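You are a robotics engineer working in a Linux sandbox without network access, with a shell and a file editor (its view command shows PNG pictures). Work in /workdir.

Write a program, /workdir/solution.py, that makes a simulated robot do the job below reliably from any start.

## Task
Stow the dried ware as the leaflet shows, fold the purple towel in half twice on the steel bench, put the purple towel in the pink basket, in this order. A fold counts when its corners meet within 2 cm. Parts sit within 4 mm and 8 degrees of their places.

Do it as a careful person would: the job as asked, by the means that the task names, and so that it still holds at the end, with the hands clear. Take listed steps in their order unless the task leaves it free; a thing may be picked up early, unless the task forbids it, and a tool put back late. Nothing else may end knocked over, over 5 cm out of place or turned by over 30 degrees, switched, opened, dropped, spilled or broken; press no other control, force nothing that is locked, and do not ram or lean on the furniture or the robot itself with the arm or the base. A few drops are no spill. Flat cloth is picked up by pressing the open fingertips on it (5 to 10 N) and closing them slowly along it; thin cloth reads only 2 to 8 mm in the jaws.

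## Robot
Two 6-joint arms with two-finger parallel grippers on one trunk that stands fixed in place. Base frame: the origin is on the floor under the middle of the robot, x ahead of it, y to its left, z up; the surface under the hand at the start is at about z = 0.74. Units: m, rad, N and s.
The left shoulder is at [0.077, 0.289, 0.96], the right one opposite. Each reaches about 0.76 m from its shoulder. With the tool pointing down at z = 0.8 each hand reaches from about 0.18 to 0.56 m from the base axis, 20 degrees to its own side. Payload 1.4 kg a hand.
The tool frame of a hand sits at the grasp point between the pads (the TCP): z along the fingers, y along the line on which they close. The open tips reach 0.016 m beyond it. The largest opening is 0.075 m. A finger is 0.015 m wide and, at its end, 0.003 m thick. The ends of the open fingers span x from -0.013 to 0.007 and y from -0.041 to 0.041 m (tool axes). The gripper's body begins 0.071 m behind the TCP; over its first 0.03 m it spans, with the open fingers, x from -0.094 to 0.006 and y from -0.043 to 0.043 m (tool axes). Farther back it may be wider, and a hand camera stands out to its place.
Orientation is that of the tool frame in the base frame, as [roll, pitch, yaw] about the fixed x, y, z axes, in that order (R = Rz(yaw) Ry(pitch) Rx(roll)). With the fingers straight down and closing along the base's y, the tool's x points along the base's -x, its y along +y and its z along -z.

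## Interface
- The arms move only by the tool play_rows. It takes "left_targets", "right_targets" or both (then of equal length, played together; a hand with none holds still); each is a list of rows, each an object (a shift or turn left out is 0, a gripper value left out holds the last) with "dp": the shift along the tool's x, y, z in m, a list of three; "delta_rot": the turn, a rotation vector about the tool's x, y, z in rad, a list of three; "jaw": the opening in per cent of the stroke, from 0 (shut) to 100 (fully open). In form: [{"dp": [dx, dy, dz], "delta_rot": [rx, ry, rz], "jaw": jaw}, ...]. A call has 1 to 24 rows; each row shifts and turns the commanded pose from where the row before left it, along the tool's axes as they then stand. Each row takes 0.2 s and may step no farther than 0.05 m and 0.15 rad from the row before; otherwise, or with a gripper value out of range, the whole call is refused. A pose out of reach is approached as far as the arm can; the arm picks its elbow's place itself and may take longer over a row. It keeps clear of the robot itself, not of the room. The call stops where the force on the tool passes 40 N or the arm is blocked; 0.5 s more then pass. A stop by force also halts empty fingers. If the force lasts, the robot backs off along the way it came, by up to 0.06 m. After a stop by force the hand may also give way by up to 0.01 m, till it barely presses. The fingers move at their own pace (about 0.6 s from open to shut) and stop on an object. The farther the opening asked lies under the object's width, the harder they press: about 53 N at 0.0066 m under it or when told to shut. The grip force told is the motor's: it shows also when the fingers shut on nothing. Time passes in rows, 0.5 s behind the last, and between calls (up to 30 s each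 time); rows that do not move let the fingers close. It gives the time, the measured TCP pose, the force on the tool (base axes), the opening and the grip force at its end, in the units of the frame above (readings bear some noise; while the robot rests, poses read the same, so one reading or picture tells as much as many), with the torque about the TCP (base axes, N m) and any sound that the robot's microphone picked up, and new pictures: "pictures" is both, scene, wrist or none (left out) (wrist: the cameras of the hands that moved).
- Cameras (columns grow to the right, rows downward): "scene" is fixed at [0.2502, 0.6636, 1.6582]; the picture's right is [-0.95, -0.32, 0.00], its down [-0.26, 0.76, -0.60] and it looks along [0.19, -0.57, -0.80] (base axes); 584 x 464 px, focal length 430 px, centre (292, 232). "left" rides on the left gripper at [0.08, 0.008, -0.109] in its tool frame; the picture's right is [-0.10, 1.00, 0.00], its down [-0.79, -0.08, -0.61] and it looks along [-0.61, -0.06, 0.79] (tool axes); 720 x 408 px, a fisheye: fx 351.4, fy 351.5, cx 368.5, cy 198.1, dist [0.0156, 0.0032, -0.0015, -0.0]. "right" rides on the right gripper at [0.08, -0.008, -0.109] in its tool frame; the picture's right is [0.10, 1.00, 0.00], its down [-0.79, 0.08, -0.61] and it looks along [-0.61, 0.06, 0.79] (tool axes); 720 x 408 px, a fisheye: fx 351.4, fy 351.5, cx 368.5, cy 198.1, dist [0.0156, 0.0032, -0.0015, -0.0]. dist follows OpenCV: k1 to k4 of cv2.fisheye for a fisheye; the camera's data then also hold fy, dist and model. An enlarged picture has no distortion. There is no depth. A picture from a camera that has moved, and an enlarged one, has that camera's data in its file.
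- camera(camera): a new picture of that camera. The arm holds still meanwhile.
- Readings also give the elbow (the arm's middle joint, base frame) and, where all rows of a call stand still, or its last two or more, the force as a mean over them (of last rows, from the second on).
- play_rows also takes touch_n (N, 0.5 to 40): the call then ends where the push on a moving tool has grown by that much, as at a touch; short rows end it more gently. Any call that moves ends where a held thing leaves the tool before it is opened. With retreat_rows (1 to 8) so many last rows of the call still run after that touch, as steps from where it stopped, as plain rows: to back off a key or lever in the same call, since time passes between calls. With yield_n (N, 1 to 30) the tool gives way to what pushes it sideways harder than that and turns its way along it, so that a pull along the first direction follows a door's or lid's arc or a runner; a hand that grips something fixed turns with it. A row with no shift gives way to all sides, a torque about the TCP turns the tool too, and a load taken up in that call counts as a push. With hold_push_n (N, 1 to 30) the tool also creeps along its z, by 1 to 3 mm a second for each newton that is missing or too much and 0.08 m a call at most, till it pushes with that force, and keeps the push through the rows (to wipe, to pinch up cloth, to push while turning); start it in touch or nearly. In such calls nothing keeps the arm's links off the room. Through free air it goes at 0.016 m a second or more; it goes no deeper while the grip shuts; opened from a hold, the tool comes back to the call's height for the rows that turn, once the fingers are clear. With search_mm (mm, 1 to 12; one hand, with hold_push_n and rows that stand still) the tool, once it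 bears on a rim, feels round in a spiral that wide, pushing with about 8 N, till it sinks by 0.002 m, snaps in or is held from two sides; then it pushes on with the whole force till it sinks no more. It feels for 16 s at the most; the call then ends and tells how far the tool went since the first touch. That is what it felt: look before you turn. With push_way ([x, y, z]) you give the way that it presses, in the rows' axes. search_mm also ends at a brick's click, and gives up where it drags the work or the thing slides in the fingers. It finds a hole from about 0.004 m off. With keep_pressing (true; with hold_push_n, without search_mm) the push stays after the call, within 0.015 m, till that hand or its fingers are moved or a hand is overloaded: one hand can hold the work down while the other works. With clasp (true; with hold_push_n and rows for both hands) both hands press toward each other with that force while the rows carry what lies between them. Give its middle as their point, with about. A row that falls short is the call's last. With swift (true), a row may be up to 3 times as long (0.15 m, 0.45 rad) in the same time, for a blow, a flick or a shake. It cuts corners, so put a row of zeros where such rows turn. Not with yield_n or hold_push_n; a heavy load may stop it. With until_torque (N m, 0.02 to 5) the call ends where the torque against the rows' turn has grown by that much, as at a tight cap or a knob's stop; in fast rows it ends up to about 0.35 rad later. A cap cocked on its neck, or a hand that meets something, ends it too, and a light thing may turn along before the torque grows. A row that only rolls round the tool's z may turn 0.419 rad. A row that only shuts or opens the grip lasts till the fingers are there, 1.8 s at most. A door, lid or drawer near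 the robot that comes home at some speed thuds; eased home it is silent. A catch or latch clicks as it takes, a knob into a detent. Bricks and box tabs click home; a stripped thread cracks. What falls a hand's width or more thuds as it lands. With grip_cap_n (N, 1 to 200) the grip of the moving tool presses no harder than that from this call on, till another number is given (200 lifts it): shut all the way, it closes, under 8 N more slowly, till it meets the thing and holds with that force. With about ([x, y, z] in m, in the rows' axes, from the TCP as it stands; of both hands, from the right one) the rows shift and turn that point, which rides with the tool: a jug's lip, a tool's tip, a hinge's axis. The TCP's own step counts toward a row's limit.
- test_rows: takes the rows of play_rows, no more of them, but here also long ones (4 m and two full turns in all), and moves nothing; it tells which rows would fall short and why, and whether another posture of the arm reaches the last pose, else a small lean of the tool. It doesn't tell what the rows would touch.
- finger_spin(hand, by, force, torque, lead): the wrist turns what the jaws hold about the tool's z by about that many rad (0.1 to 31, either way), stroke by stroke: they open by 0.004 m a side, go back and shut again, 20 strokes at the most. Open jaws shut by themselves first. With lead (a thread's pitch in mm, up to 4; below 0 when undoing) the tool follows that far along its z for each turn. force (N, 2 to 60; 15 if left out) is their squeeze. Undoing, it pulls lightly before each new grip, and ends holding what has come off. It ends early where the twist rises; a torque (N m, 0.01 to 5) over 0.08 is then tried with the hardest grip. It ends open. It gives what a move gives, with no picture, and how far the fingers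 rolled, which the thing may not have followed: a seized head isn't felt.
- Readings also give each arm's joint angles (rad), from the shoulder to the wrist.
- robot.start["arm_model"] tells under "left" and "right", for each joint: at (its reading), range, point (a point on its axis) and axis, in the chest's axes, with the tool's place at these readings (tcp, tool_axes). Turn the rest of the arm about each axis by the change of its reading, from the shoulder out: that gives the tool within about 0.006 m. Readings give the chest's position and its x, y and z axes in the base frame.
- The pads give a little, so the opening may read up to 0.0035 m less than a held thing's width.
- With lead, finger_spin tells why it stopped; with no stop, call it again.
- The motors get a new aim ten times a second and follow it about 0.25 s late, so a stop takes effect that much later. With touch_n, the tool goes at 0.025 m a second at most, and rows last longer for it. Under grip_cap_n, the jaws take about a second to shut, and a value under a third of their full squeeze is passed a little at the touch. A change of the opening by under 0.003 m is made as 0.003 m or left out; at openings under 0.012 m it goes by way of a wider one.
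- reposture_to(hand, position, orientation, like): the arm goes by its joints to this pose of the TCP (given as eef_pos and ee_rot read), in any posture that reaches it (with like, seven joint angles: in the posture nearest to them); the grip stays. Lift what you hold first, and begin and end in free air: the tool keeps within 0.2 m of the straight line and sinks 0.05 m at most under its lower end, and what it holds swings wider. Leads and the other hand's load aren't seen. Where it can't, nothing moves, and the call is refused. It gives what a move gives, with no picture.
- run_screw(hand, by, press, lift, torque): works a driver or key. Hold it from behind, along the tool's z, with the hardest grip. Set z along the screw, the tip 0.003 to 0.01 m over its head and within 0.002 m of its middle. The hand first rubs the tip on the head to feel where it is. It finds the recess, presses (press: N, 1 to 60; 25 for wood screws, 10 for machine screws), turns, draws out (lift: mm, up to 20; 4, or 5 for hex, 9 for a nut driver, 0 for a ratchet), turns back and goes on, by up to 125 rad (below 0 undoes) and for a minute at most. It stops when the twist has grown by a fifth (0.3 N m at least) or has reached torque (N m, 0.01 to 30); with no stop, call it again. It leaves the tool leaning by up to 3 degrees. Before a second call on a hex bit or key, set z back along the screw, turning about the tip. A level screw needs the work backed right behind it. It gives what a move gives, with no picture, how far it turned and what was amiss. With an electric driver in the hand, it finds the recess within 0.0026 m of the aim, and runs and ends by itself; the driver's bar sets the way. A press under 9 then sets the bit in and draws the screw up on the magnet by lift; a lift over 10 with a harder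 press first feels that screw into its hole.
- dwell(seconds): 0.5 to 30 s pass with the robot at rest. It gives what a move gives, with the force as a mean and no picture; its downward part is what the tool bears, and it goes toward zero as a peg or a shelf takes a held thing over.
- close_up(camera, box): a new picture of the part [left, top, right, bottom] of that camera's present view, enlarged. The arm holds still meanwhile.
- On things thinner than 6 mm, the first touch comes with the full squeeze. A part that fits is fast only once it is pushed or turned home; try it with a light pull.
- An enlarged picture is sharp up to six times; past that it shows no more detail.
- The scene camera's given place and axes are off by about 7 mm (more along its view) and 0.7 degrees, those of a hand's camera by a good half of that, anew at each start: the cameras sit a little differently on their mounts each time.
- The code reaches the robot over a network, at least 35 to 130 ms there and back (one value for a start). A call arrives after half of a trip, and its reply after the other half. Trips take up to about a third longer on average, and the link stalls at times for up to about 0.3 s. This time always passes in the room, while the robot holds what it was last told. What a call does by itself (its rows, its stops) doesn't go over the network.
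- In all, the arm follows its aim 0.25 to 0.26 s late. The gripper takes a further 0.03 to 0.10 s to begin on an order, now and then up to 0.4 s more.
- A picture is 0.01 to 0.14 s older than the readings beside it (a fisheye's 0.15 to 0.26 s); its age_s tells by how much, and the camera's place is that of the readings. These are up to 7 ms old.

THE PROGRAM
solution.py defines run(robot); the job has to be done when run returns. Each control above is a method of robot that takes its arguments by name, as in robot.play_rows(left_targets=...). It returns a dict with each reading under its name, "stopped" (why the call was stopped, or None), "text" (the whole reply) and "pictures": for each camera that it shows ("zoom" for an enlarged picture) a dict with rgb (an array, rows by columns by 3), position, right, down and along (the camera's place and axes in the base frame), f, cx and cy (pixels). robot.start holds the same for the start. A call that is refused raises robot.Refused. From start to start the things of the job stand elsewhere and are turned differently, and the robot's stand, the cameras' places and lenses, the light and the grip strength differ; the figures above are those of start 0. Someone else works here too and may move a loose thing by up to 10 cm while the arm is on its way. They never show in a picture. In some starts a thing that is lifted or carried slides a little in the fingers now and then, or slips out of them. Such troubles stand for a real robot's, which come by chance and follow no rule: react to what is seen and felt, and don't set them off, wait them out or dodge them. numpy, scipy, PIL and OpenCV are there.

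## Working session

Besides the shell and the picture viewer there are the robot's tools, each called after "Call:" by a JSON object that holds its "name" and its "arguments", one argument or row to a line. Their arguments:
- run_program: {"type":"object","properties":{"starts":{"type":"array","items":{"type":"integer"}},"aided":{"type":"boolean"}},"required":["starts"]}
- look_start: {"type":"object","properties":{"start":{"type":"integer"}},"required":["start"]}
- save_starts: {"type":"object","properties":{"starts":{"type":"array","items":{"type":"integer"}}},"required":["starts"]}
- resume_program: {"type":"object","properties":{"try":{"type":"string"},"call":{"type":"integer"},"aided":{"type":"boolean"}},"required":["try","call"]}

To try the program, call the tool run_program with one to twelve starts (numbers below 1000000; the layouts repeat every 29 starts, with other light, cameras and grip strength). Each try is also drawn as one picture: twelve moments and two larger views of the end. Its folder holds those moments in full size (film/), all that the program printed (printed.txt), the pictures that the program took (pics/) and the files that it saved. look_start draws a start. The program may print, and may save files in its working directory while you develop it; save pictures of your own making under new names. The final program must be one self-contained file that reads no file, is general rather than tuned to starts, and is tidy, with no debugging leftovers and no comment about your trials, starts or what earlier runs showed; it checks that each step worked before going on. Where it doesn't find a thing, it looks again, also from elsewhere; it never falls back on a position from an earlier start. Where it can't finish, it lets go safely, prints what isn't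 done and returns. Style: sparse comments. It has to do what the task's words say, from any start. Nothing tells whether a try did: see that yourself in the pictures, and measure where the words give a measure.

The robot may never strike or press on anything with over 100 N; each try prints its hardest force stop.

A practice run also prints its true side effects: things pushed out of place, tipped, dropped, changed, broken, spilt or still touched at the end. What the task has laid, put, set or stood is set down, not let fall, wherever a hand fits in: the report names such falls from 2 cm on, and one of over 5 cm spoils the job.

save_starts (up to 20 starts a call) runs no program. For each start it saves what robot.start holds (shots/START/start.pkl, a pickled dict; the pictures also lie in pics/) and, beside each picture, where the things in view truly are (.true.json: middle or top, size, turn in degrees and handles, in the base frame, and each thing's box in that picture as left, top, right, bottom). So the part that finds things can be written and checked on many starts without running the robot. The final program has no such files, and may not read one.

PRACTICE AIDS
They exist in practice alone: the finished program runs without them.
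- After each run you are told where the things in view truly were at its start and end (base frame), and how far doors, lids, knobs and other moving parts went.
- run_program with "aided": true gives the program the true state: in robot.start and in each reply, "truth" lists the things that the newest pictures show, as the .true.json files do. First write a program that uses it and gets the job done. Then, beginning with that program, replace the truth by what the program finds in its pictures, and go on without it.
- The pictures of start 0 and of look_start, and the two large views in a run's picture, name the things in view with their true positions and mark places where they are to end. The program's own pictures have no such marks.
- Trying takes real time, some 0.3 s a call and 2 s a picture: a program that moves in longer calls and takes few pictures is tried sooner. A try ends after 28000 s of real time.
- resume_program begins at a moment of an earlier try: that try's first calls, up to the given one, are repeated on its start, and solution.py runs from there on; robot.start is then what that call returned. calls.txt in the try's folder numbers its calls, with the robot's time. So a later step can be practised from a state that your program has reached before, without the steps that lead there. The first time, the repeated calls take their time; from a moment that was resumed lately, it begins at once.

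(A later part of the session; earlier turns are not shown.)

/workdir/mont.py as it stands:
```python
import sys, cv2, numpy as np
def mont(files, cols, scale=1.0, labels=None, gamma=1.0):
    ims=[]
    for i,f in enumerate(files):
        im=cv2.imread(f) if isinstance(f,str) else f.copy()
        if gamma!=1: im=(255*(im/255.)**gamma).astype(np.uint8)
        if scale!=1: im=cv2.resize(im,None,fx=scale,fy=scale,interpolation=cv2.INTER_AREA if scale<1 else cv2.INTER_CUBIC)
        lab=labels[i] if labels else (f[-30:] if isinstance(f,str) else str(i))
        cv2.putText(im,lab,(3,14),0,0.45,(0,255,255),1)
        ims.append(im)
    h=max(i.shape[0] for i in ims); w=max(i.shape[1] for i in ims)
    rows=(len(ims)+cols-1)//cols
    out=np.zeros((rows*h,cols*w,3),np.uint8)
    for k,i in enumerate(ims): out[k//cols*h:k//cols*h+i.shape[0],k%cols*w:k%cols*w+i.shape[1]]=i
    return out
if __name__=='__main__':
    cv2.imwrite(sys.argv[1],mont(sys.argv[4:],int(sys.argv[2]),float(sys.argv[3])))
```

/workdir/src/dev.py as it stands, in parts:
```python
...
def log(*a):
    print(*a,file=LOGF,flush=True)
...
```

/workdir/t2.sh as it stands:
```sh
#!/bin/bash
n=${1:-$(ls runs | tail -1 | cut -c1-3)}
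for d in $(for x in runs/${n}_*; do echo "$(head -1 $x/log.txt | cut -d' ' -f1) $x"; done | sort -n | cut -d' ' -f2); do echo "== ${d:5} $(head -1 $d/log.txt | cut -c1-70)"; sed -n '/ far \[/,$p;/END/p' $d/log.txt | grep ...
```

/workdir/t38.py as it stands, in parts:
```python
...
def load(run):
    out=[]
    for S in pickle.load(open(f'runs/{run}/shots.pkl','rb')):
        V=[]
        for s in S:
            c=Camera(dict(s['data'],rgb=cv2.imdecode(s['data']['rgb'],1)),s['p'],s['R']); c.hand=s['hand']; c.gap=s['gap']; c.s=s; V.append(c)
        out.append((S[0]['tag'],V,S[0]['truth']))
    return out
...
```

```bash
cd /workdir && ./t2.sh 069 'GAPS|REL (gap|end|depth|true|edge|laid|tips)|CYC|AGAIN|END|slid' | cut -c1-110
```

```text
== 069_start122 0 {}
AD(-4 0 10) BC(8 -6 1)
end [451.5   1.7] doubt 1.03
true A(420 -264 2) B(439 7 18) C(447 1 19) D(416 -264 12)
edge 11.3
slide [0.365  0.0795 0.743 ] [0.3823 0.0832 0.743 ] 7.208763122641386 0.0 left -135 0
slid [-0.6  0. ]
slid [-0.6  0. ]
AD(-3 -1 10) BC(9 -8 12)
end [438.4  19.6] doubt 1.67
true A(447 -257 2) B(438 18 14) C(447 10 26) D(444 -258 12)
edge 16.4
gap 3.7 [-0.  -3.1 17.2]
depth 19.4
laid A(71 34 7) B(65 -148 109) C(81 -179 104) D(62 33 5)
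end [446.9  32.2] doubt 0.51
true A(447 34 7) B(437 -18 95) C(451 -30 92) D(438 34 5)
tips A(59 17 7) B(62 15 19) C(74 2 27) D(50 15 5)
AB(5 -2 3) AC(15 -14 19) AD(-9 -1 -2) BC(10 -12 16) BD(-14 1 -5) CD(-24 13 -21)
end [447.7  33.2] doubt 1.74
true A(447 33 7) B(452 31 10) C(462 19 26) D(438 32 5)
edge 35.0
slide [0.3864 0.1718 0.743 ] [0.3864 0.1513 0.743 ] 0.0 0.0 left -120 0
slid [-0.6 -1.5]
slid [-0.5 -0.9]
AB(6 -2 4) AC(17 -14 22) AD(-8 -2 -2) BC(11 -12 18) BD(-14 0 -6) CD(-25 12 -24)
end [443.4  30.2] doubt 1.40
true A(439 26 7) B(445 24 11) C(456 12 29) D(431 24 5)
edge 21.5
before B(6 -2 4) C(17 -14 22) D(-8 -2 -2) top 39 MAX 37
gap 5.9 [ 1.4 -2.5 18.9]
up     B(6 -2 3) C(19 -18 5) D(-40 11 -34) top 201 MAX 76
after  B(10 -3 0) C(25 -16 13) D(-38 -15 0) top 33 MAX 64
== 069_start118 1 {}
AD(-6 -3 8) BC(9 -8 1)
end [452.    0.7] doubt 1.04
true A(410 -263 2) B(439 8 18) C(448 0 19) D(404 -266 10)
edge 12.4
slide [0.3612 0.0319 0.743 ] [0.3835 0.0337 0.743 ] 9.249221801838573 0.0 left -135 0
slid [-0.7  0.6]
slid [-0.7  0.6]
AD(-5 -4 8) BC(10 -8 14)
end [434.8  24.6] doubt 1.45
true A(451 -252 2) B(437 23 10) C(447 15 24) D(446 -256 10)
edge 19.0
slide [0.3813 0.0361 0.743 ] [0.3804 0.0261 0.743 ] -0.40197294941445705 0.0 left -135 0
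slid [0.4 3.6]
slid [1.3 1.2]
AD(-5 -4 8) BC(10 -9 8)
end [441.9  16.4] doubt 1.58
true A(452 -259 2) B(439 17 16) C(449 8 24) D(447 -263 10)
edge 12.2
gap 3.2 [ 1.  -8.  16.1]
depth 20.2
laid A(73 20 10) B(62 -151 115) C(79 -178 111) D(64 23 6)
end [458.  16.] doubt 0.66
true A(454 20 10) B(435 -15 92) C(453 -27 89) D(445 23 6)
tips A(52 22 11) B(59 18 21) C(72 3 26) D(43 25 7)
AB(8 -5 4) AC(19 -20 15) AD(-10 3 -5) BC(11 -15 11) BD(-18 8 -9) CD(-29 23 -20)
end [457.5  19.2] doubt 1.71
true A(453 20 12) B(461 15 16) C(472 0 27) D(443 23 7)
edge 20.0
before B(8 -5 4) C(19 -20 15) D(-10 3 -5) top 28 MAX 42
gap 6.7 [ 0.1 -7.7 15.5]
up     B(7 -8 6) C(18 -27 7) D(-25 -10 -22) top 193 MAX 55
after  B(9 -5 -1) C(22 -19 1) D(-22 -7 -7) top 36 MAX 46
== 069_start121 2 {}
AD(-3 -6 8) BC(-2 -8 19)
end [417.7  25.8] doubt 1.17
true A(409 -255 2) B(418 21 8) C(416 13 27) D(406 -261 10)
edge 23.0
slide [ 0.3478 -0.0612  0.743 ] [ 0.3545 -0.0755  0.743 ] 2.7589492798723967 0.0 left -135 0
slid [0.3 3.2]
slid [0.3 0.8]
AD(-3 -5 8) BC(1 -8 9)
end [420.6  11.8] doubt 0.52
true A(422 -265 2) B(419 12 14) C(420 4 23) D(419 -270 10)
edge 11.2
gap 3.2 [ 2.3 -8.2 15.3]
depth 19.4
laid A(71 27 7) B(61 -155 112) C(69 -179 113) D(66 22 5)
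end [429.9  26. ] doubt 0.65
true A(431 27 7) B(413 -21 88) C(422 -34 92) D(426 22 5)
tips A(56 22 7) B(57 20 15) C(61 13 30) D(52 16 5)
AB(3 -4 2) AC(7 -10 17) AD(-5 -5 -2) BC(4 -6 15) BD(-8 -1 -4) CD(-12 5 -19)
end [433.4  32. ] doubt 0.90
true A(431 31 7) B(434 27 9) C(438 21 24) D(426 26 5)
edge 29.6
slide [0.3686 0.0177 0.743 ] [0.3686 0.0027 0.743 ] 0.0 0.0 left -135 0
slid [-1.5  1.1]
slid [-0.2 -1.1]
AB(4 -5 3) AC(7 -12 19) AD(-4 -5 -2) BC(3 -7 16) BD(-8 0 -5) CD(-11 7 -21)
end [431.   22.3] doubt 1.20
true A(430 22 10) B(434 17 13) C(437 10 29) D(426 17 8)
edge 19.7
before B(4 -5 3) C(7 -12 19) D(-4 -5 -2) top 32 MAX 25
gap 5.3 [ 1.1 -2.9 19.8]
up     B(4 -4 -2) C(10 -20 8) D(-10 -6 -4) top 201 MAX 27
after  B(5 -7 2) C(9 -15 9) D(-6 -7 -2) top 28 MAX 20
== 069_start127 3 {}
AD(-1 -3 8) BC(7 -6 24)
end [427.9  18.7] doubt 1.68
true A(415 -257 2) B(432 17 7) C(439 11 31) D(414 -260 10)
edge 22.9
slide [ 0.3617 -0.0113  0.743 ] [ 0.3757 -0.0249  0.743 ] 5.706222534263986 0.0 left -135 0
slid [0.1 2.6]
slid [-0.8  1.8]
AD(-2 -3 8) BC(11 -6 17)
end [445.2  -1.9] doubt 1.48
true A(438 -263 2) B(431 13 10) C(442 7 27) D(436 -266 10)
edge 12.0
gap 3.2 [ 2.7 -7.8 16.3]
depth 19.8
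laid A(77 28 7) B(48 -155 107) C(67 -177 111) D(70 29 5)
end [462.6  26.5] doubt 0.62
true A(462 28 7) B(425 -23 89) C(449 -34 93) D(455 29 5)
tips A(54 20 8) B(45 19 17) C(60 7 31) D(47 20 5)
AB(-4 -1 4) AC(8 -14 20) AD(-7 0 -2) BC(12 -13 16) BD(-3 1 -6) CD(-15 14 -22)
end [458.7  28.3] doubt 1.38
true A(462 29 7) B(458 28 11) C(470 15 27) D(455 29 5)
edge 29.0
slide [0.394  0.0688 0.743 ] [0.394  0.0543 0.743 ] -0.0 0.0 left -135 0
slid [-2.4  4.8]
slid [-2.1  3. ]
AB(-4 -2 4) AC(8 -15 22) AD(-7 0 -2) BC(12 -13 18) BD(-3 2 -6) CD(-15 15 -24)
end [457.8  25.3] doubt 1.32
true A(461 25 7) B(457 23 11) C(469 10 29) D(454 25 5)
edge 23.2
slide [0.3964 0.0611 0.743 ] [0.3964 0.0524 0.743 ] 0.0 0.0 left -135 0
slid [-1.1  6.7]
slid [-0.4  4.7]
AB(-4 -3 5) AC(8 -16 23) AD(-6 0 -2) BC(12 -13 18) BD(-2 3 -7) CD(-14 16 -25)
end [458.6  21.3] doubt 1.25
true A(460 21 7) B(456 18 12) C(468 5 30) D(454 21 5)
edge 18.2
before B(-4 -3 5) C(8 -16 23) D(-6 0 -2) top 39 MAX 33
gap 5.2 [-1.8 -1.9 18.3]
up     B(-3 -5 4) C(12 -24 11) D(-30 4 -25) top 194 MAX 62
after  B(-1 -2 5) C(15 -14 17) D(-43 -26 0) top 36 MAX 61
== 069_start117 4 {}
AD(-3 -7 7) BC(6 -3 5)
end [452.5  -0.3] doubt 1.22
true A(419 -264 2) B(441 2 17) C(447 -1 22) D(416 -271 9)
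edge 3.0
slide [0.366  0.0261 0.743 ] [0.3821 0.038  0.743 ] 6.871772766196415 0.0 left -135 0
slid [ 0.3 -2.3]
slid [ 0.9 -0.6]
AD(-2 -7 7) BC(6 -5 15)
end [449.2  20.5] doubt 1.31
true A(450 -247 2) B(441 24 12) C(447 19 27) D(448 -254 9)
edge 20.5
slide [0.381  0.0391 0.743 ] [0.3785 0.0277 0.743 ] -1.027967929749039 0.0 left -135 0
slid [2.7 3.8]
slid [2.4 2.3]
AD(-2 -6 7) BC(7 -5 8)
end [450.1  14.6] doubt 1.29
true A(448 -256 2) B(443 16 17) C(450 11 25) D(446 -262 9)
edge 13.2
gap 3.5 [-0.6 -8.5 14.5]
depth 21.7
laid A(76 24 9) B(60 -157 120) C(70 -171 118) D(73 24 5)
end [466.4  20.7] doubt 0.57
true A(464 24 9) B(440 -24 102) C(452 -35 107) D(461 24 5)
tips A(58 22 10) B(55 20 24) C(64 13 29) D(55 22 5)
AB(-1 -2 6) AC(7 -10 16) AD(-3 0 -4) BC(8 -8 10) BD(-2 2 -10) CD(-10 10 -20)
end [459.8  28.4] doubt 1.20
true A(465 26 9) B(464 24 15) C(472 16 25) D(462 26 5)
edge 26.5
slide [0.3965 0.1178 0.743 ] [0.3965 0.1058 0.743 ] -0.0 0.0 left -135 0
slid [-0.8  3.9]
slid [-0.8  2.4]
AB(-1 -2 7) AC(8 -11 16) AD(-3 0 -4) BC(9 -9 9) BD(-2 2 -11) CD(-11 11 -20)
end [460.8  26.3] doubt 1.35
true A(465 24 9) B(464 22 16) C(473 13 25) D(462 24 5)
edge 23.0
slide [0.4001 0.1128 0.743 ] [0.4001 0.1043 0.743 ] 0.0 0.0 left -135 0
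slid [-0.4  6. ]
slid [-0.4  3.1]
AB(-1 -3 8) AC(5 -12 17) AD(-3 0 -4) BC(6 -9 9) BD(-2 3 -12) CD(-8 12 -21)
end [459.9  23.2] doubt 1.15
true A(463 22 9) B(462 19 17) C(468 10 26) D(460 22 5)
edge 20.3
before B(-1 -3 8) C(5 -12 17) D(-3 0 -4) top 33 MAX 25
gap 5.6 [-4.3 -0.6 18.2]
up     B(1 -5 2) C(8 -18 5) D(15 41 -169) top 191 MAX 184
after  B(22 -14 5) C(30 -22 6) D(-4 -20 -2) top 41 MAX 38
== 069_start129 5 {}
END it sits badly in the hand , 1.0]]
== 069_start124 6 {}
END the towel could not be folded , 1.0]]
== 069_start125 7 {}
AD(-5 -5 6) BC(-2 -8 27)
end [439.9  26.4] doubt 0.74
true A(431 -251 2) B(443 22 5) C(441 14 32) D(426 -256 8)
edge 25.5
slide [ 0.3714 -0.0084  0.743 ] [ 0.3809 -0.025   0.743 ] 3.920402526941558 0.0 left -135 0
slid [0.8 3.3]
slid [1.4 1.6]
AD(-4 -5 6) BC(2 -10 13)
end [446.2  14.2] doubt 0.99
true A(448 -262 2) B(445 15 15) C(447 5 28) D(444 -267 8)
edge 15.2
gap 3.4 [ 0.8 -7.7 15.7]
depth 22.9
laid A(73 30 8) B(63 -146 110) C(74 -175 112) D(70 28 5)
end [459.4  28. ] doubt 0.52
true A(458 30 8) B(438 -17 88) C(450 -30 93) D(455 28 5)
tips A(56 22 8) B(59 18 20) C(66 9 32) D(54 19 5)
AB(5 -5 2) AC(10 -13 19) AD(-2 -3 -3) BC(5 -8 17) BD(-7 2 -5) CD(-12 10 -22)
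end [461.   28.6] doubt 1.27
true A(458 32 8) B(463 27 10) C(468 19 27) D(456 29 5)
edge 30.8
slide [0.3937 0.0686 0.743 ] [0.3937 0.0523 0.743 ] -0.0 0.0 left -135 0
slid [-0.5  5.3]
slid [ 1.7 -6.1]
AB(6 -5 5) AC(10 -15 23) AD(-2 -2 -4) BC(4 -10 18) BD(-8 3 -9) CD(-12 13 -27)
end [462.5  19.1] doubt 1.40
true A(460 19 9) B(466 14 14) C(470 4 32) D(458 17 5)
edge 17.5
before B(6 -5 5) C(10 -15 23) D(-2 -2 -4) top 32 MAX 32
gap 5.9 [ 1.  -4.7 19.4]
up     B(21 1 16) C(31 -19 31) D(-7 -2 -1) top 203 MAX 53
after  B(28 13 5) C(37 2 21) D(-14 6 0) top 31 MAX 55
== 069_start119 8 {}
AD(-3 -7 6) BC(15 -8 -1)
end [456.1  -5.8] doubt 0.83
true A(422 -265 2) B(439 3 19) C(454 -5 18) D(419 -272 8)
edge 4.3
slide [0.369  0.0238 0.743 ] [0.3873 0.0344 0.743 ] 7.764030456625221 0.0 left -135 0
slid [-0.2 -2.3]
slid [-0.5 -1.4]
AD(-2 -8 6) BC(15 -8 17)
AGAIN the towel's end is not seen
AD(-2 -8 6) BC(15 -8 17)
end [455.3   7.9] doubt 1.54
true A(456 -248 2) B(437 23 10) C(452 15 27) D(454 -256 8)
edge 19.4
slide [0.3856 0.0348 0.743 ] [0.3836 0.0245 0.743 ] -0.8181777595565478 0.0 left -135 0
slid [2.  3.1]
slid [1.6 2. ]
AD(-2 -8 6) BC(14 -8 8)
end [456.7   2.4] doubt 1.45
true A(454 -256 2) B(438 16 17) C(452 8 25) D(452 -264 8)
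edge 14.0
gap 3.7 [-0.2 -8.6 15. ]
depth 22.6
laid A(76 24 8) B(49 -157 121) C(66 -173 117) D(75 24 5)
end [470.5  22.5] doubt 0.58
true A(471 24 8) B(441 -30 105) C(458 -37 104) D(470 24 5)
tips A(61 21 8) B(44 21 27) C(60 13 30) D(60 20 5)
AB(-15 1 5) AC(0 -9 20) AD(-1 0 -3) BC(15 -10 15) BD(14 -1 -8) CD(-1 9 -23)
end [469.8  26.8] doubt 0.46
true A(470 25 8) B(455 26 13) C(470 16 28) D(469 25 5)
edge 26.4
slide [0.4013 0.1135 0.743 ] [0.4013 0.1017 0.743 ] -0.0 0.0 left -135 0
slid [-1.5  5.1]
slid [ 0.2 -4.4]
AB(-14 0 6) AC(0 -12 18) AD(-1 0 -2) BC(14 -12 12) BD(13 0 -8) CD(-1 12 -20)
end [471.5  20.2] doubt 0.61
true A(472 16 11) B(458 16 17) C(472 4 29) D(471 16 9)
edge 16.0
before B(-14 0 6) C(0 -12 18) D(-1 0 -2) top 39 MAX 23
gap 4.8 [ 1.5 -3.6 19.8]
up     B(-13 -5 6) C(2 -17 8) D(-20 7 -18) top 198 MAX 42
after  B(-9 -4 12) C(6 -15 11) D(-12 -2 -2) top 30 MAX 26
== 069_start123 9 {}
END stopped in row 5 (left hand): the held thing left the tool; the commanded pose is now the measured one red
== 069_start120 10 {}
AD(-3 -3 8) BC(1 -7 16)
end [424.8  16.2] doubt 1.16
true A(398 -255 2) B(425 18 11) C(426 11 27) D(395 -258 10)
edge 22.2
slide [ 0.347  -0.0561  0.743 ] [ 0.363  -0.0703  0.743 ] 6.645355224692722 0.0 left -135 0
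slid [0.2 2.7]
slid [0.1 2.2]
AD(-3 -4 8) BC(4 -6 10)
end [425.4  13.9] doubt 1.11
true A(427 -260 2) B(424 16 14) C(428 10 24) D(424 -264 10)
edge 12.7
gap 3.0 [ 2.  -8.9 15.7]
depth 21.6
laid A(73 25 9) B(58 -145 111) C(70 -173 117) D(68 24 5)
end [439.2  23. ] doubt 0.52
true A(438 25 9) B(416 -14 84) C(429 -27 92) D(433 25 5)
tips A(55 21 9) B(59 20 18) C(65 13 28) D(50 20 5)
AB(6 -3 2) AC(10 -11 17) AD(-5 -1 -3) BC(4 -8 15) BD(-11 2 -5) CD(-15 10 -20)
end [442.2  25.2] doubt 0.94
true A(438 28 8) B(444 25 10) C(448 17 25) D(433 27 5)
edge 25.9
slide [0.3739 0.0182 0.743 ] [0.3739 0.0067 0.743 ] -0.0 0.0 left -135 0
slid [-1.4  6.9]
slid [ 1.3 -4.7]
AB(6 -3 4) AC(10 -12 20) AD(-5 0 -3) BC(4 -9 16) BD(-11 3 -7) CD(-15 12 -23)
end [444.   18.8] doubt 1.02
true A(440 21 8) B(446 18 12) C(450 9 28) D(435 21 5)
edge 18.7
before B(6 -3 4) C(10 -12 20) D(-5 0 -3) top 29 MAX 30
gap 3.9 [ 0.9 -4.4 21.2]
AGAIN not all layers are in the fingers
AB(15 -3 3) AC(18 -13 15) AD(2 2 -6) BC(3 -10 12) BD(-13 5 -9) CD(-16 15 -21)
end [452.9   5.8] doubt 1.45
true A(436 16 12) B(451 13 15) C(454 3 27) D(438 18 6)
edge 15.0
before B(15 -3 3) C(18 -13 15) D(2 2 -6) top 29 MAX 30
gap 3.9 [ 1.3 -1.3 23.1]
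AGAIN not all layers are in the fingers
AB(13 -4 2) AC(16 -14 13) AD(-1 1 -7) BC(3 -10 11) BD(-14 5 -9) CD(-17 15 -20)
end [456.4   3.6] doubt 1.43
true A(438 17 13) B(451 13 15) C(454 3 26) D(437 18 6)
edge 15.0
before B(13 -4 2) C(16 -14 13) D(-1 1 -7) top 29 MAX 30
gap 3.9 [ 1.9 -0.3 22.6]
AGAIN not all layers are in the fingers
AB(13 -3 2) AC(16 -14 13) AD(-2 2 -7) BC(3 -11 11) BD(-15 5 -9) CD(-18 16 -20)
end [454.8   4.4] doubt 1.31
true A(438 16 13) B(451 13 15) C(454 2 26) D(436 18 6)
edge 14.1
before B(13 -3 2) C(16 -14 13) D(-2 2 -7) top 30 MAX 31
gap 3.9 [ 0.9 -3.1 22.8]
AGAIN not all layers are in the fingers
AB(13 -5 3) AC(16 -16 14) AD(-1 0 -7) BC(3 -11 11) BD(-14 5 -10) CD(-17 16 -21)
end [453.6   5.1] doubt 1.47
true A(439 18 12) B(452 13 15) C(455 2 26) D(438 18 5)
edge 16.0
before B(13 -5 3) C(16 -16 14) D(-1 0 -7) top 29 MAX 31
gap 3.9 [ 1.6 -2.6 22.5]
AGAIN not all layers are in the fingers
END the towel could not be folded , 1.0]]
END the towel could not be folded , 1.0]]
== 069_start116 11 {}
AD(-4 -5 5) BC(0 -5 25)
end [427.8  26.9] doubt 1.01
true A(405 -251 2) B(428 20 6) C(428 15 31) D(401 -256 7)
edge 26.0
slide [ 0.3509 -0.0038  0.743 ] [ 0.3668 -0.0216  0.743 ] 6.647796630942736 0.0 left -135 0
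slid [0.2 1.4]
slid [0.2 1.4]
AD(-4 -5 5) BC(4 -7 12)
end [432.3  13.8] doubt 1.04
true A(431 -263 2) B(428 14 15) C(432 7 27) D(427 -268 7)
edge 13.8
gap 3.8 [ 2.9 -4.4 16.3]
depth 18.2
laid A(75 31 7) B(58 -158 112) C(69 -178 114) D(71 25 5)
end [447.7  30. ] doubt 0.53
true A(448 31 7) B(428 -22 93) C(438 -33 97) D(444 25 5)
tips A(56 19 7) B(56 18 19) C(64 10 29) D(53 12 5)
AB(2 -2 3) AC(10 -10 14) AD(-3 -7 -2) BC(8 -8 11) BD(-5 -5 -5) CD(-13 3 -16)
end [454.6  31.9] doubt 1.19
true A(447 33 7) B(449 31 10) C(457 23 21) D(444 26 5)
edge 33.0
slide [0.3844 0.0738 0.743 ] [0.3844 0.0552 0.743 ] -0.0 0.0 left -135 0
slid [-1.3 12.1]
slid [-2.3  9.7]
AB(4 -2 3) AC(12 -9 17) AD(-2 -5 -2) BC(8 -7 14) BD(-6 -3 -5) CD(-14 4 -19)
end [441.7  28.3] doubt 1.31
true A(440 27 7) B(444 25 10) C(452 18 24) D(438 22 5)
edge 23.7
slide [0.3868 0.0604 0.743 ] [0.3868 0.0512 0.743 ] 0.0 0.0 left -135 0
slid [-0.2  4.3]
slid [-0.4  3. ]
AB(5 -3 3) AC(13 -11 17) AD(-1 -6 -2) BC(8 -8 14) BD(-6 -3 -5) CD(-14 5 -19)
end [438.9  25.5] doubt 1.35
true A(437 23 12) B(442 20 15) C(450 12 29) D(436 17 10)
edge 13.1
slide [0.3877 0.0507 0.743 ] [0.3877 0.0602 0.743 ] 0.0 0.0 left -135 0
slid [ 0.4 -7.4]
slid [ 0.8 -5.4]
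AB(6 -2 3) AC(13 -10 17) AD(-1 -6 -2) BC(7 -8 14) BD(-7 -4 -5) CD(-14 4 -19)
end [441.7  26.6] doubt 1.37
true A(439 23 11) B(445 21 14) C(452 13 28) D(438 17 9)
edge 16.1
before B(6 -2 3) C(13 -10 17) D(-1 -6 -2) top 36 MAX 24
gap 3.2 [-0.  13.8 18. ]
AGAIN not all layers are in the fingers
AB(7 -2 5) AC(13 -9 19) AD(-1 -6 -1) BC(6 -7 14) BD(-8 -4 -6) CD(-14 3 -20)
end [442.3  27.4] doubt 1.41
true A(439 26 7) B(446 24 12) C(452 17 26) D(438 20 6)
edge 20.2
before B(7 -2 5) C(13 -9 19) D(-1 -6 -1) top 33 MAX 25
gap 6.2 [ 1.7 -0.4 21.9]
up     B(8 -1 -1) C(16 -14 7) D(-5 -2 -3) top 203 MAX 26
after  B(11 -6 2) C(18 -13 8) D(1 -6 -3) top 29 MAX 24
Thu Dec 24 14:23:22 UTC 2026
```

```bash
cd /workdir && cat e6.py; cat l4.sh; grep -n -E "far|AGAIN|hems|box|pinch" runs/069_start124/log.txt | cut -c1-150; grep -E " far " runs/069_start1{22,18,21,27,17,25,19,20,16}/log.txt | sed -e 's/runs.069_//' -e 's/.log.txt: *//' | cut -c1-130; grep -n " see " runs/069_start127/log.txt | cut -c1-40; sed -n '125,150p' runs/069_start127/calls.txt | cut -c1-100
```

```text
def run(robot):
  robot=Tape(robot); TUNE.update(F); TUNE.update(X)
  try:
    room=resumed(robot,'/workdir/runs/%s/room.ck'%CK); b=room.body; job=Folding(room); log(X,'rim',job.rim)
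    job.run()
  except (Again,GiveUp) as e: log('END',e,b.reply['text'][b.reply['text'].find('hand out')-6:][:200])
  finally: pickle.dump(SHOTS,open('shots.pkl','wb'))
#!/bin/bash
# l4.sh cols width top bottom : zooms of the last run, cropped
d=$(ls -d runs/* | tail -1); echo $d; cat $d/log.txt | sed -e 's/^ *//' -e 's/REL //' | cut -c1-150; python3 - $d $@ <<'G'
import sys,glob,cv2
from mont import mont
d=sys.argv[1]; a=[float(x) for x in sys.argv[2:]]+[3,380,0,1][len(sys.argv)-2:]
fs=sorted(glob.glob(d+'/pics/*zoom.png')); ims=[]; w=int(a[1])
for f in fs:
    im=cv2.imread(f); im=(255*(im/255.)**.7).astype('uint8'); im=cv2.resize(im,(w,int(w*im.shape[0]/im.shape[1])),interpolation=cv2.INTER_AREA)
    im=cv2.copyMakeBorder(im,0,w,0,0,cv2.BORDER_CONSTANT)[:w]; ims.append(im[int(a[2]*w):int(a[3]*w)])
if ims: cv2.imwrite('v/a.png',mont(ims,int(a[0]),1,labels=[f[-12:-9] for f in fs]))
G
date
10:   box [ 0.29   -0.1165  0.74  ] 93 245 197 fill 0.655
11:   hems [1.07, 2.55, 3.27]
12:   pinches [(20, 22, 3.08), (-10, 12, 0.08)]
19:   box [0.3435 0.0055 0.74  ] 88 245 210 fill 0.652
20:   hems [0.9, 4.28, 4.39]
21:   pinches [(0, 12, 0.0), (0, 12, 0.0)]
24: 172.5 pinched 423 -12 1 | 394 77 1 | 271 124 1 | 336 -107 5 open 0.42 top 52 gap 2.7 2.2
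25:   AGAIN the towel does not lie flat
29:   box [0.2985 0.0633 0.74  ] 95 314 202 fill 0.860
30:   hems [2.24, 4.53, 17.38]
31:   pinches [(-10, 12, 9.56), (0, 12, 9.73)]
38:   box [ 0.3883 -0.0174  0.74  ] 172 249 193 fill 0.847
39:   hems [3.32, 4.18, 5.33]
40:   pinches [(10, 12, 10.21), (0, 2, 0.2)]
47:   box [0.3754 0.0238 0.74  ] 61 260 190 fill 0.775
48:   hems [4.95, 13.76]
start122far [0.4341 0.208  0.746 ] [ 0.42  -0.055  0.743] 0.35 0.37 len 263 short 8
start122REL far A(418 -261 2) B(425 11 13)
start118far [0.4329 0.159  0.746 ] [ 0.4129 -0.1058  0.743 ] 0.27 0.24 len 266 short 8
start118REL far A(413 -261 2) B(424 10 13)
start121far [0.4216 0.0518 0.746 ] [ 0.3974 -0.2114  0.743 ] 0.43 0.24 len 264 short 14
start121REL far A(398 -266 2) B(414 4 16)
start121far [0.4153 0.0758 0.746 ] [ 0.4098 -0.1962  0.743 ] 0.62 0.33 len 272 short -10
start121REL far A(410 -252 2) B(415 21 5)
start121far [0.4229 0.0644 0.746 ] [ 0.4106 -0.2053  0.743 ] 0.33 0.21 len 270 short 2
start121REL far A(410 -261 2) B(416 14 12)
start127far [0.4283 0.0993 0.746 ] [ 0.4154 -0.1635  0.743 ] 0.41 0.19 len 263 short 18
start127REL far A(411 -268 2) B(425 -1 14)
start127far [0.4263 0.1238 0.746 ] [ 0.4189 -0.1467  0.743 ] 0.66 0.31 len 271 short -6
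start127REL far A(414 -251 2) B(425 20 5)
start117far [0.4336 0.1606 0.746 ] [ 0.421  -0.1058  0.743 ] 0.3 0.31 len 267 short 6
start117REL far A(419 -260 2) B(425 11 14)
start125far [0.4337 0.1027 0.746 ] [ 0.4179 -0.1612  0.743 ] 0.15 0.37 len 264 short 12
start125REL far A(415 -264 2) B(425 7 14)
start125far [0.4272 0.1236 0.746 ] [ 0.428  -0.1481  0.743 ] 0.62 0.31 len 272 short -9
start125REL far A(426 -250 2) B(428 22 5)
start119far [0.4335 0.1534 0.746 ] [ 0.4233 -0.1091  0.743 ] 0.21 0.35 len 263 short 11
start119REL far A(420 -263 2) B(424 8 15)
start119far [0.4324 0.1576 0.746 ] [ 0.4233 -0.1079  0.743 ] 0.33 0.37 len 266 short 7
start119REL far A(421 -261 2) B(424 11 13)
start120far [0.4194 0.0607 0.746 ] [ 0.4001 -0.2026  0.743 ] 0.32 0.28 len 264 short 9
start120REL far A(399 -260 2) B(412 11 15)
start120far [0.4126 0.0711 0.746 ] [ 0.3996 -0.1961  0.743 ] 0.55 0.33 len 268 short -1
start120REL far A(399 -254 2) B(411 18 9)
start116far [0.4144 0.1068 0.746 ] [ 0.3973 -0.1572  0.743 ] 0.33 0.28 len 265 short 11
start116REL far A(398 -266 2) B(404 6 16)
start116far [0.4136 0.1233 0.746 ] [ 0.4061 -0.1457  0.743 ] 0.53 0.17 len 269 short -6
start116REL far A(407 -254 2) B(408 18 9)
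8: 132.1 see 414 -175 1 | 386 -79 1 | 27
21: 190.7 see 415 -151 2 | 432 123 7 | 4
31: 217.1 see 438 -157 2 | 431 119 10 | 
50: 271.2 see 462 136 7 | 458 135 11 | 4
60: 297.5 see 461 132 7 | 457 130 11 | 4
70: 323.9 see 460 127 7 | 456 124 12 | 4
125 253.7 s play_rows
126 256.9 s play_rows
127 257.0 s camera
128 260.0 s play_rows
129 261.0 s play_rows
130 263.0 s play_rows
131 264.6 s play_rows
132 266.5 s play_rows
133 267.5 s play_rows
134 271.2 s play_rows
135 271.3 s camera
136 271.8 s camera
137 274.9 s play_rows
138 275.0 s camera
139 277.8 s play_rows
140 283.0 s play_rows
141 284.5 s play_rows
142 285.5 s play_rows
143 286.7 s play_rows
144 288.1 s play_rows
145 289.6 s play_rows
146 290.8 s play_rows
147 292.4 s play_rows
148 293.5 s play_rows
149 297.5 s play_rows
150 297.6 s camera
```

```bash
cd /workdir && cat > t40.py <<'E'
import pickle,sys,numpy as np
np.set_printoptions(precision=0,suppress=True,linewidth=200)
for run in sys.argv[1:]:
    start,calls=pickle.load(open('runs/%s/tape.pkl'%run,'rb'))
    idx=[i for i,c in enumerate(calls) if c[1].get('hold_push_n')==4]
    print(run)
    for i in range(idx[0]-5,idx[0]+4):
        n,k,r=calls[i]
        if 'left_eef_pos' not in r: continue
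        T=[t for t in r.get('truth',[]) if 'towel' in t['name']]
        c=(np.array(T[0]['own_corners'])-(0,0,.74))*1e3
        print(i,len(k.get('left_targets',k.get('right_targets',[]))),'L',(np.array(r['left_eef_pos'])-(0,0,.74))*1e3,'%.0f'%(r['left_finger_gap']*1e3),'B',c[1],'C',c[2],'| R',(np.array(r['right_eef_pos'])-(0,0,.74))*1e3,'A',c[0],'D',c[3])
E
python3 t40.py 069_start122 069_start121 069_start116 069_start119
```

```text
069_start122
76 14 L [400. 192.  36.] 3 B [440. 214.  11.] C [400. 209.  15.] | R [386. -34.  28.] A [421. -59.   3.] D [389. -49.  12.]
77 2 L [400. 192.  37.] 3 B [440. 214.  11.] C [400. 209.  15.] | R [387. -34.  28.] A [421. -59.   3.] D [390. -49.  12.]
78 2 L [404. 191.  41.] 3 B [445. 212.  13.] C [405. 208.  19.] | R [387. -34.  28.] A [421. -59.   3.] D [390. -49.  12.]
79 2 L [404. 191.  41.] 3 B [445. 212.  13.] C [405. 208.  19.] | R [394. -34.  32.] A [429. -57.   2.] D [397. -50.  16.]
80 3 L [405. 191.  34.] 3 B [447. 213.  12.] C [407. 207.  14.] | R [395. -34.  22.] A [428. -57.   3.] D [398. -49.   7.]
81 4 L [406. 191.  35.] 3 B [447. 213.  12.] C [407. 207.  14.] | R [395. -34.  22.] A [429. -57.   3.] D [398. -49.   7.]
82 10 L [427. 186.  31.] 45 B [447. 203.  21.] C [406. 198.  16.] | R [416. -34.  25.] A [429. -58.   3.] D [420. -54.  19.]
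83 2 L [426. 186.  30.] 45 B [447. 203.  21.] C [406. 198.  16.] | R [416. -34.  25.] A [429. -58.   3.] D [420. -54.  19.]
84 5 L [427. 188.  77.] 45 B [448. 212.  18.] C [456. 206.  19.] | R [415. -36.  71.] A [429. -59.   2.] D [425. -59.  12.]
069_start121
98 14 L [380.  50.  32.] 3 B [416.  73.   9.] C [382.  62.  16.] | R [ 374. -190.   29.] A [ 409. -204.    2.] D [ 369. -205.   10.]
99 2 L [380.  50.  33.] 3 B [416.  73.   9.] C [382.  62.  16.] | R [ 375. -190.   29.] A [ 409. -204.    2.] D [ 369. -206.   10.]
100 2 L [385.  51.  36.] 3 B [420.  74.  10.] C [388.  63.  19.] | R [ 375. -190.   29.] A [ 409. -204.    2.] D [ 369. -206.   10.]
101 2 L [385.  51.  36.] 3 B [420.  74.  10.] C [388.  63.  19.] | R [ 376. -190.   31.] A [ 412. -204.    2.] D [ 370. -207.   11.]
102 3 L [386.  51.  30.] 3 B [420.  73.   9.] C [389.  63.  15.] | R [ 379. -189.   21.] A [ 412. -203.    2.] D [ 373. -206.    4.]
103 4 L [386.  51.  32.] 3 B [421.  74.   9.] C [389.  63.  15.] | R [ 379. -189.   21.] A [ 412. -203.    2.] D [ 373. -206.    4.]
104 10 L [404.  53.  34.] 45 B [417.  76.   7.] C [403.  66.  34.] | R [ 398. -190.   24.] A [ 410. -201.    2.] D [ 404. -205.   16.]
105 2 L [404.  53.  34.] 45 B [417.  76.   7.] C [403.  66.  34.] | R [ 398. -190.   25.] A [ 410. -201.    2.] D [ 404. -205.   16.]
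106 5 L [406.  52.  80.] 45 B [420.  76.   8.] C [418.  68.  27.] | R [ 398. -190.   72.] A [ 411. -200.    2.] D [ 408. -206.   10.]
069_start116
93 13 L [374. 111.  31.] 3 B [427. 125.   7.] C [378. 122.  15.] | R [ 378. -125.   30.] A [ 410. -151.    2.] D [ 368. -151.   10.]
94 2 L [374. 111.  31.] 3 B [427. 125.   7.] C [378. 122.  15.] | R [ 379. -124.   32.] A [ 411. -150.    2.] D [ 369. -150.   11.]
95 2 L [379. 111.  36.] 3 B [431. 123.   9.] C [383. 122.  19.] | R [ 379. -124.   32.] A [ 411. -150.    2.] D [ 369. -150.   11.]
96 2 L [379. 111.  36.] 3 B [431. 123.   8.] C [384. 122.  19.] | R [ 382. -124.   34.] A [ 415. -149.    2.] D [ 372. -150.   12.]
97 3 L [380. 111.  29.] 3 B [433. 124.   7.] C [385. 121.  14.] | R [ 384. -123.   24.] A [ 414. -150.    2.] D [ 373. -150.    5.]
98 4 L [380. 110.  31.] 3 B [433. 124.   7.] C [385. 121.  15.] | R [ 383. -123.   25.] A [ 414. -150.    2.] D [ 373. -150.    5.]
99 10 L [401. 113.  32.] 45 B [434. 126.   5.] C [385. 125.  13.] | R [ 402. -123.   27.] A [ 412. -145.    2.] D [ 402. -148.   15.]
100 2 L [401. 113.  32.] 45 B [434. 126.   5.] C [385. 125.  13.] | R [ 403. -123.   26.] A [ 412. -145.    2.] D [ 403. -148.   14.]
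101 5 L [402. 114.  78.] 45 B [435. 126.   6.] C [435. 121.  31.] | R [ 403. -124.   74.] A [ 412. -145.    2.] D [ 408. -150.    7.]
069_start119
81 14 L [384. 144.  34.] 3 B [426. 166.  12.] C [389. 158.  16.] | R [ 383. -102.   24.] A [ 419. -108.    2.] D [ 380. -111.    8.]
82 2 L [385. 145.  35.] 3 B [426. 166.  12.] C [389. 158.  16.] | R [ 383. -102.   25.] A [ 419. -108.    2.] D [ 381. -111.    8.]
83 2 L [389. 144.  38.] 3 B [431. 164.  12.] C [394. 158.  19.] | R [ 383. -102.   25.] A [ 419. -108.    2.] D [ 381. -111.    8.]
84 2 L [389. 144.  38.] 3 B [431. 165.  12.] C [394. 158.  19.] | R [ 384. -103.   27.] A [ 422. -109.    2.] D [ 383. -113.   10.]
85 3 L [396. 140.  31.] 3 B [438. 159.  16.] C [401. 152.  15.] | R [ 387. -101.   18.] A [ 422. -109.    3.] D [ 385. -112.    5.]
86 4 L [396. 139.  31.] 3 B [439. 158.  16.] C [402. 151.  14.] | R [ 388. -101.   17.] A [ 422. -109.    3.] D [ 385. -112.    5.]
87 10 L [412. 140.  26.] 45 B [433. 153.  21.] C [420. 128.  43.] | R [ 408. -103.   20.] A [ 420. -108.    3.] D [ 414. -113.   10.]
88 2 L [412. 140.  26.] 45 B [433. 153.  21.] C [420. 128.  43.] | R [ 408. -103.   20.] A [ 420. -108.    3.] D [ 414. -113.   10.]
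89 5 L [412. 143.  72.] 45 B [437. 158.  19.] C [452. 150.  18.] | R [ 409. -104.   65.] A [ 420. -110.    2.] D [ 417. -117.    8.]
```

```bash
cd /workdir && cat > t41.py <<'E'
import pickle,sys,glob,numpy as np
np.set_printoptions(precision=0,suppress=True,linewidth=200)
def cor(r):
    T=[t for t in r.get('truth',[]) if 'towel' in t['name']]
    return (np.array(T[0]['own_corners'])-(0,0,.74))*1e3 if T else None
for run in sorted(sum([glob.glob('runs/%s_*'%a) for a in sys.argv[1:]],[])):
    try: start,calls=pickle.load(open('%s/tape.pkl'%run,'rb'))
    except Exception: continue
    idx=[i for i,c in enumerate(calls) if c[1].get('hold_push_n')==4 and 'left_targets' in c[1] and 'right_targets' in c[1]]
    if not idx: continue
    pin=[i for i,c in enumerate(calls[:idx[0]]) if c[1].get('hold_push_n')==6]
    hang=[i for i in range(pin[-1],idx[0]) if 'left_eef_pos' in calls[i][2] and cor(calls[i][2]) is not None and cor(calls[i][2])[2,2]>270]
    h=cor(calls[hang[0]][2]); p0=cor(calls[idx[0]][2]); o=cor(calls[idx[0]+1][2]); p1=cor(calls[idx[0]+3][2]); r=calls[hang[0]][2]
    line=[l for l in open(run+'/log.txt') if 'pinches' in l][-1].strip()[8:]
    print(run[5:],'gap %.1f %.1f'%(r['left_finger_gap']*1e3,r['right_finger_gap']*1e3),'hang zB zA',h[1,2].round(),h[0,2].round(),'zC zD',h[2,2].round(),h[3,2].round(),'| open dC dD',(o[2,0]-p0[2,0]).round(),(o[3,0]-p0[3,0]).round(),'final',(p1[2,0]-p0[2,0]).round(),(p1[3,0]-p0[3,0]).round(),'BC',(p1[2]-p1[1])[:2],'AD',(p1[3]-p1[0])[:2],line)
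E
python3 t41.py 067 068 069
```

```text
067_start87 gap 2.9 2.9 hang zB zA 40.0 40.0 zC zD 285.0 290.0 | open dC dD 12.0 22.0 final 22.0 26.0 BC [-1. -4.] AD [-4. -3.] [(0, 12, 0.0), (0, 12, 0.06)]
067_start88 gap 1.4 2.2 hang zB zA 44.0 46.0 zC zD 292.0 278.0 | open dC dD -5.0 -3.0 final 63.0 60.0 BC [ 23. -10.] AD [ 9. -2.] [(10, 12, 0.08), (-10, 12, 0.08)]
067_start89 gap 2.7 2.7 hang zB zA 41.0 40.0 zC zD 286.0 283.0 | open dC dD 13.0 35.0 final 26.0 36.0 BC [ 0. -3.] AD [-1. -1.] [(0, 12, 0.0), (0, 12, 0.0)]
067_start91 gap 1.3 2.3 hang zB zA 41.0 50.0 zC zD 286.0 286.0 | open dC dD -7.0 -7.0 final -21.0 -14.0 BC [-64.   3.] AD [-64.  11.] [(0, 12, 0.0), (-10, 12, 0.08)]
067_start95 gap 2.6 3.0 hang zB zA 42.0 47.0 zC zD 287.0 291.0 | open dC dD 14.0 0.0 final 24.0 32.0 BC [-1. -4.] AD [-1. -2.] [(0, 12, 0.0), (0, 12, 0.0)]
068_start88 gap 2.7 2.6 hang zB zA 42.0 41.0 zC zD 287.0 286.0 | open dC dD -3.0 22.0 final 47.0 34.0 BC [-4. -1.] AD [-4. -1.] [(0, 12, 0.0), (-10, 12, 0.12)]
068_start90 gap 2.6 2.4 hang zB zA 44.0 39.0 zC zD 288.0 284.0 | open dC dD -1.0 10.0 final 51.0 38.0 BC [ 8. -8.] AD [-2. -7.] [(0, 12, 0.0), (-10, 12, 0.08)]
068_start93 gap 2.6 2.6 hang zB zA 44.0 37.0 zC zD 288.0 282.0 | open dC dD 7.0 24.0 final 30.0 28.0 BC [-2. -2.] AD [-4. -2.] [(0, 12, 0.0), (0, 12, 0.02)]
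068_start96 gap 2.9 2.6 hang zB zA 43.0 36.0 zC zD 287.0 282.0 | open dC dD 4.0 30.0 final 30.0 35.0 BC [-2. -4.] AD [-4. -5.] [(0, 12, 0.0), (-20, 12, 0.4)]
068_start97 gap 2.8 2.4 hang zB zA 43.0 42.0 zC zD 288.0 281.0 | open dC dD -5.0 -1.0 final 46.0 58.0 BC [ 7. -8.] AD [ 0. -6.] [(0, 12, 0.0), (-10, 12, 0.08)]
068_start98 gap 2.7 2.7 hang zB zA 43.0 43.0 zC zD 287.0 286.0 | open dC dD 36.0 33.0 final 45.0 36.0 BC [-2. -3.] AD [ 0. -2.] [(0, 12, 0.0), (-10, 12, 0.16)]
068_start99 gap 2.7 2.5 hang zB zA 42.0 42.0 zC zD 286.0 286.0 | open dC dD -4.0 1.0 final 57.0 61.0 BC [15. -3.] AD [ 9. -5.] [(10, 12, 0.08), (-10, 12, 0.2)]
069_start116 gap 2.7 3.0 hang zB zA 43.0 42.0 zC zD 287.0 288.0 | open dC dD 0.0 29.0 final 50.0 35.0 BC [ 0. -5.] AD [-4. -5.] [(0, 12, 0.0), (-10, 12, 0.11)]
069_start117 gap 2.7 2.6 hang zB zA 45.0 37.0 zC zD 290.0 283.0 | open dC dD 36.0 30.0 final 48.0 34.0 BC [ 6. -3.] AD [-3. -7.] [(0, 12, 0.0), (-10, 12, 0.1)]
069_start118 gap 2.6 2.9 hang zB zA 39.0 40.0 zC zD 284.0 289.0 | open dC dD -3.0 21.0 final 48.0 24.0 BC [ 9. -8.] AD [-6. -3.] [(0, 12, 0.0), (0, 12, 0.0)]
069_start119 gap 2.6 2.6 hang zB zA 44.0 39.0 zC zD 289.0 282.0 | open dC dD 18.0 29.0 final 50.0 32.0 BC [15. -8.] AD [-3. -7.] [(0, 12, 0.0), (-10, 12, 0.08)]
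069_start120 gap 2.7 2.4 hang zB zA 38.0 40.0 zC zD 282.0 286.0 | open dC dD -5.0 29.0 final 48.0 34.0 BC [ 1. -7.] AD [-3. -3.] [(0, 12, 0.0), (-10, 12, 0.08)]
069_start121 gap 2.8 2.8 hang zB zA 40.0 41.0 zC zD 284.0 288.0 | open dC dD 14.0 31.0 final 29.0 35.0 BC [-2. -8.] AD [-3. -6.] [(0, 12, 0.0), (-10, 12, 0.08)]
069_start122 gap 2.6 2.6 hang zB zA 42.0 41.0 zC zD 287.0 287.0 | open dC dD -1.0 22.0 final 49.0 27.0 BC [ 8. -6.] AD [-4.  0.] [(0, 12, 0.0), (0, 12, 0.03)]
069_start125 gap 2.7 2.3 hang zB zA 46.0 35.0 zC zD 289.0 287.0 | open dC dD 35.0 34.0 final 46.0 36.0 BC [-2. -8.] AD [-5. -5.] [(0, 12, 0.0), (-20, 12, 0.38)]
069_start127 gap 2.8 2.6 hang zB zA 43.0 42.0 zC zD 287.0 286.0 | open dC dD -2.0 1.0 final 46.0 35.0 BC [ 7. -6.] AD [-1. -3.] [(0, 12, 0.0), (-10, 12, 0.24)]
```

```bash
cd /workdir && cat mont.py | head -30; for r in 069_start122 069_start121; do ls runs/$r/pics | grep png | tail -24 | tr '\n' ' '; echo; grep camera runs/$r/calls.txt | tail -22 | tr '\n' ';'; echo; done
```

```text
import sys, cv2, numpy as np
def mont(files, cols, scale=1.0, labels=None, gamma=1.0):
    ims=[]
    for i,f in enumerate(files):
        im=cv2.imread(f) if isinstance(f,str) else f.copy()
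        if gamma!=1: im=(255*(im/255.)**gamma).astype(np.uint8)
        if scale!=1: im=cv2.resize(im,None,fx=scale,fy=scale,interpolation=cv2.INTER_AREA if scale<1 else cv2.INTER_CUBIC)
        lab=labels[i] if labels else (f[-30:] if isinstance(f,str) else str(i))
        cv2.putText(im,lab,(3,14),0,0.45,(0,255,255),1)
        ims.append(im)
    h=max(i.shape[0] for i in ims); w=max(i.shape[1] for i in ims)
    rows=(len(ims)+cols-1)//cols
    out=np.zeros((rows*h,cols*w,3),np.uint8)
    for k,i in enumerate(ims): out[k//cols*h:k//cols*h+i.shape[0],k%cols*w:k%cols*w+i.shape[1]]=i
    return out
if __name__=='__main__':
    cv2.imwrite(sys.argv[1],mont(sys.argv[4:],int(sys.argv[2]),float(sys.argv[3])))
064_left.png 078_left.png 079_right.png 082_left.png 083_right.png 095_left.png 096_right.png 110_left.png 111_right.png 114_left.png 127_left.png 128_right.png 130_left.png 133_left.png 149_left.png 158_left.png 159_right.png 161_left.png 174_left.png 175_right.png 178_left.png 181_left.png 183_left.png 185_left.png 
62 130.4 s camera;64 135.1 s camera;65 135.6 s camera;75 158.7 s camera;76 159.0 s camera;88 178.1 s camera;89 178.7 s camera;91 182.2 s camera;102 203.9 s camera;103 204.4 s camera;105 207.7 s camera;108 214.5 s camera;121 243.1 s camera;129 257.7 s camera;130 258.0 s camera;132 261.4 s camera;144 283.7 s camera;145 284.0 s camera;147 287.4 s camera;150 293.3 s camera;152 295.7 s camera;154 300.1 s camera;
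098_left.png 099_right.png 112_left.png 113_right.png 117_left.png 118_right.png 121_left.png 122_right.png 136_left.png 137_right.png 139_left.png 153_left.png 154_right.png 156_left.png 159_left.png 175_left.png 184_left.png 185_right.png 187_left.png 201_left.png 202_right.png 204_left.png 207_left.png 209_left.png 
89 178.0 s camera;90 178.2 s camera;93 187.7 s camera;94 187.9 s camera;97 197.2 s camera;98 197.4 s camera;110 215.3 s camera;111 215.8 s camera;113 218.9 s camera;125 240.6 s camera;126 241.0 s camera;128 244.5 s camera;131 250.6 s camera;145 279.5 s camera;153 293.2 s camera;154 293.4 s camera;156 296.6 s camera;168 318.2 s camera;169 318.5 s camera;171 321.7 s camera;174 326.7 s camera;176 330.9 s camera;
```

```bash
cd /workdir && python3 - <<'E'
import cv2
from mont import mont
fs=['runs/069_start122/pics/095_left.png','runs/069_start122/pics/096_right.png','runs/069_start121/pics/121_left.png','runs/069_start121/pics/122_right.png']
cv2.imwrite('v/a.png',mont(fs,2,1,gamma=.7))
E
```

```text
(no output)
```

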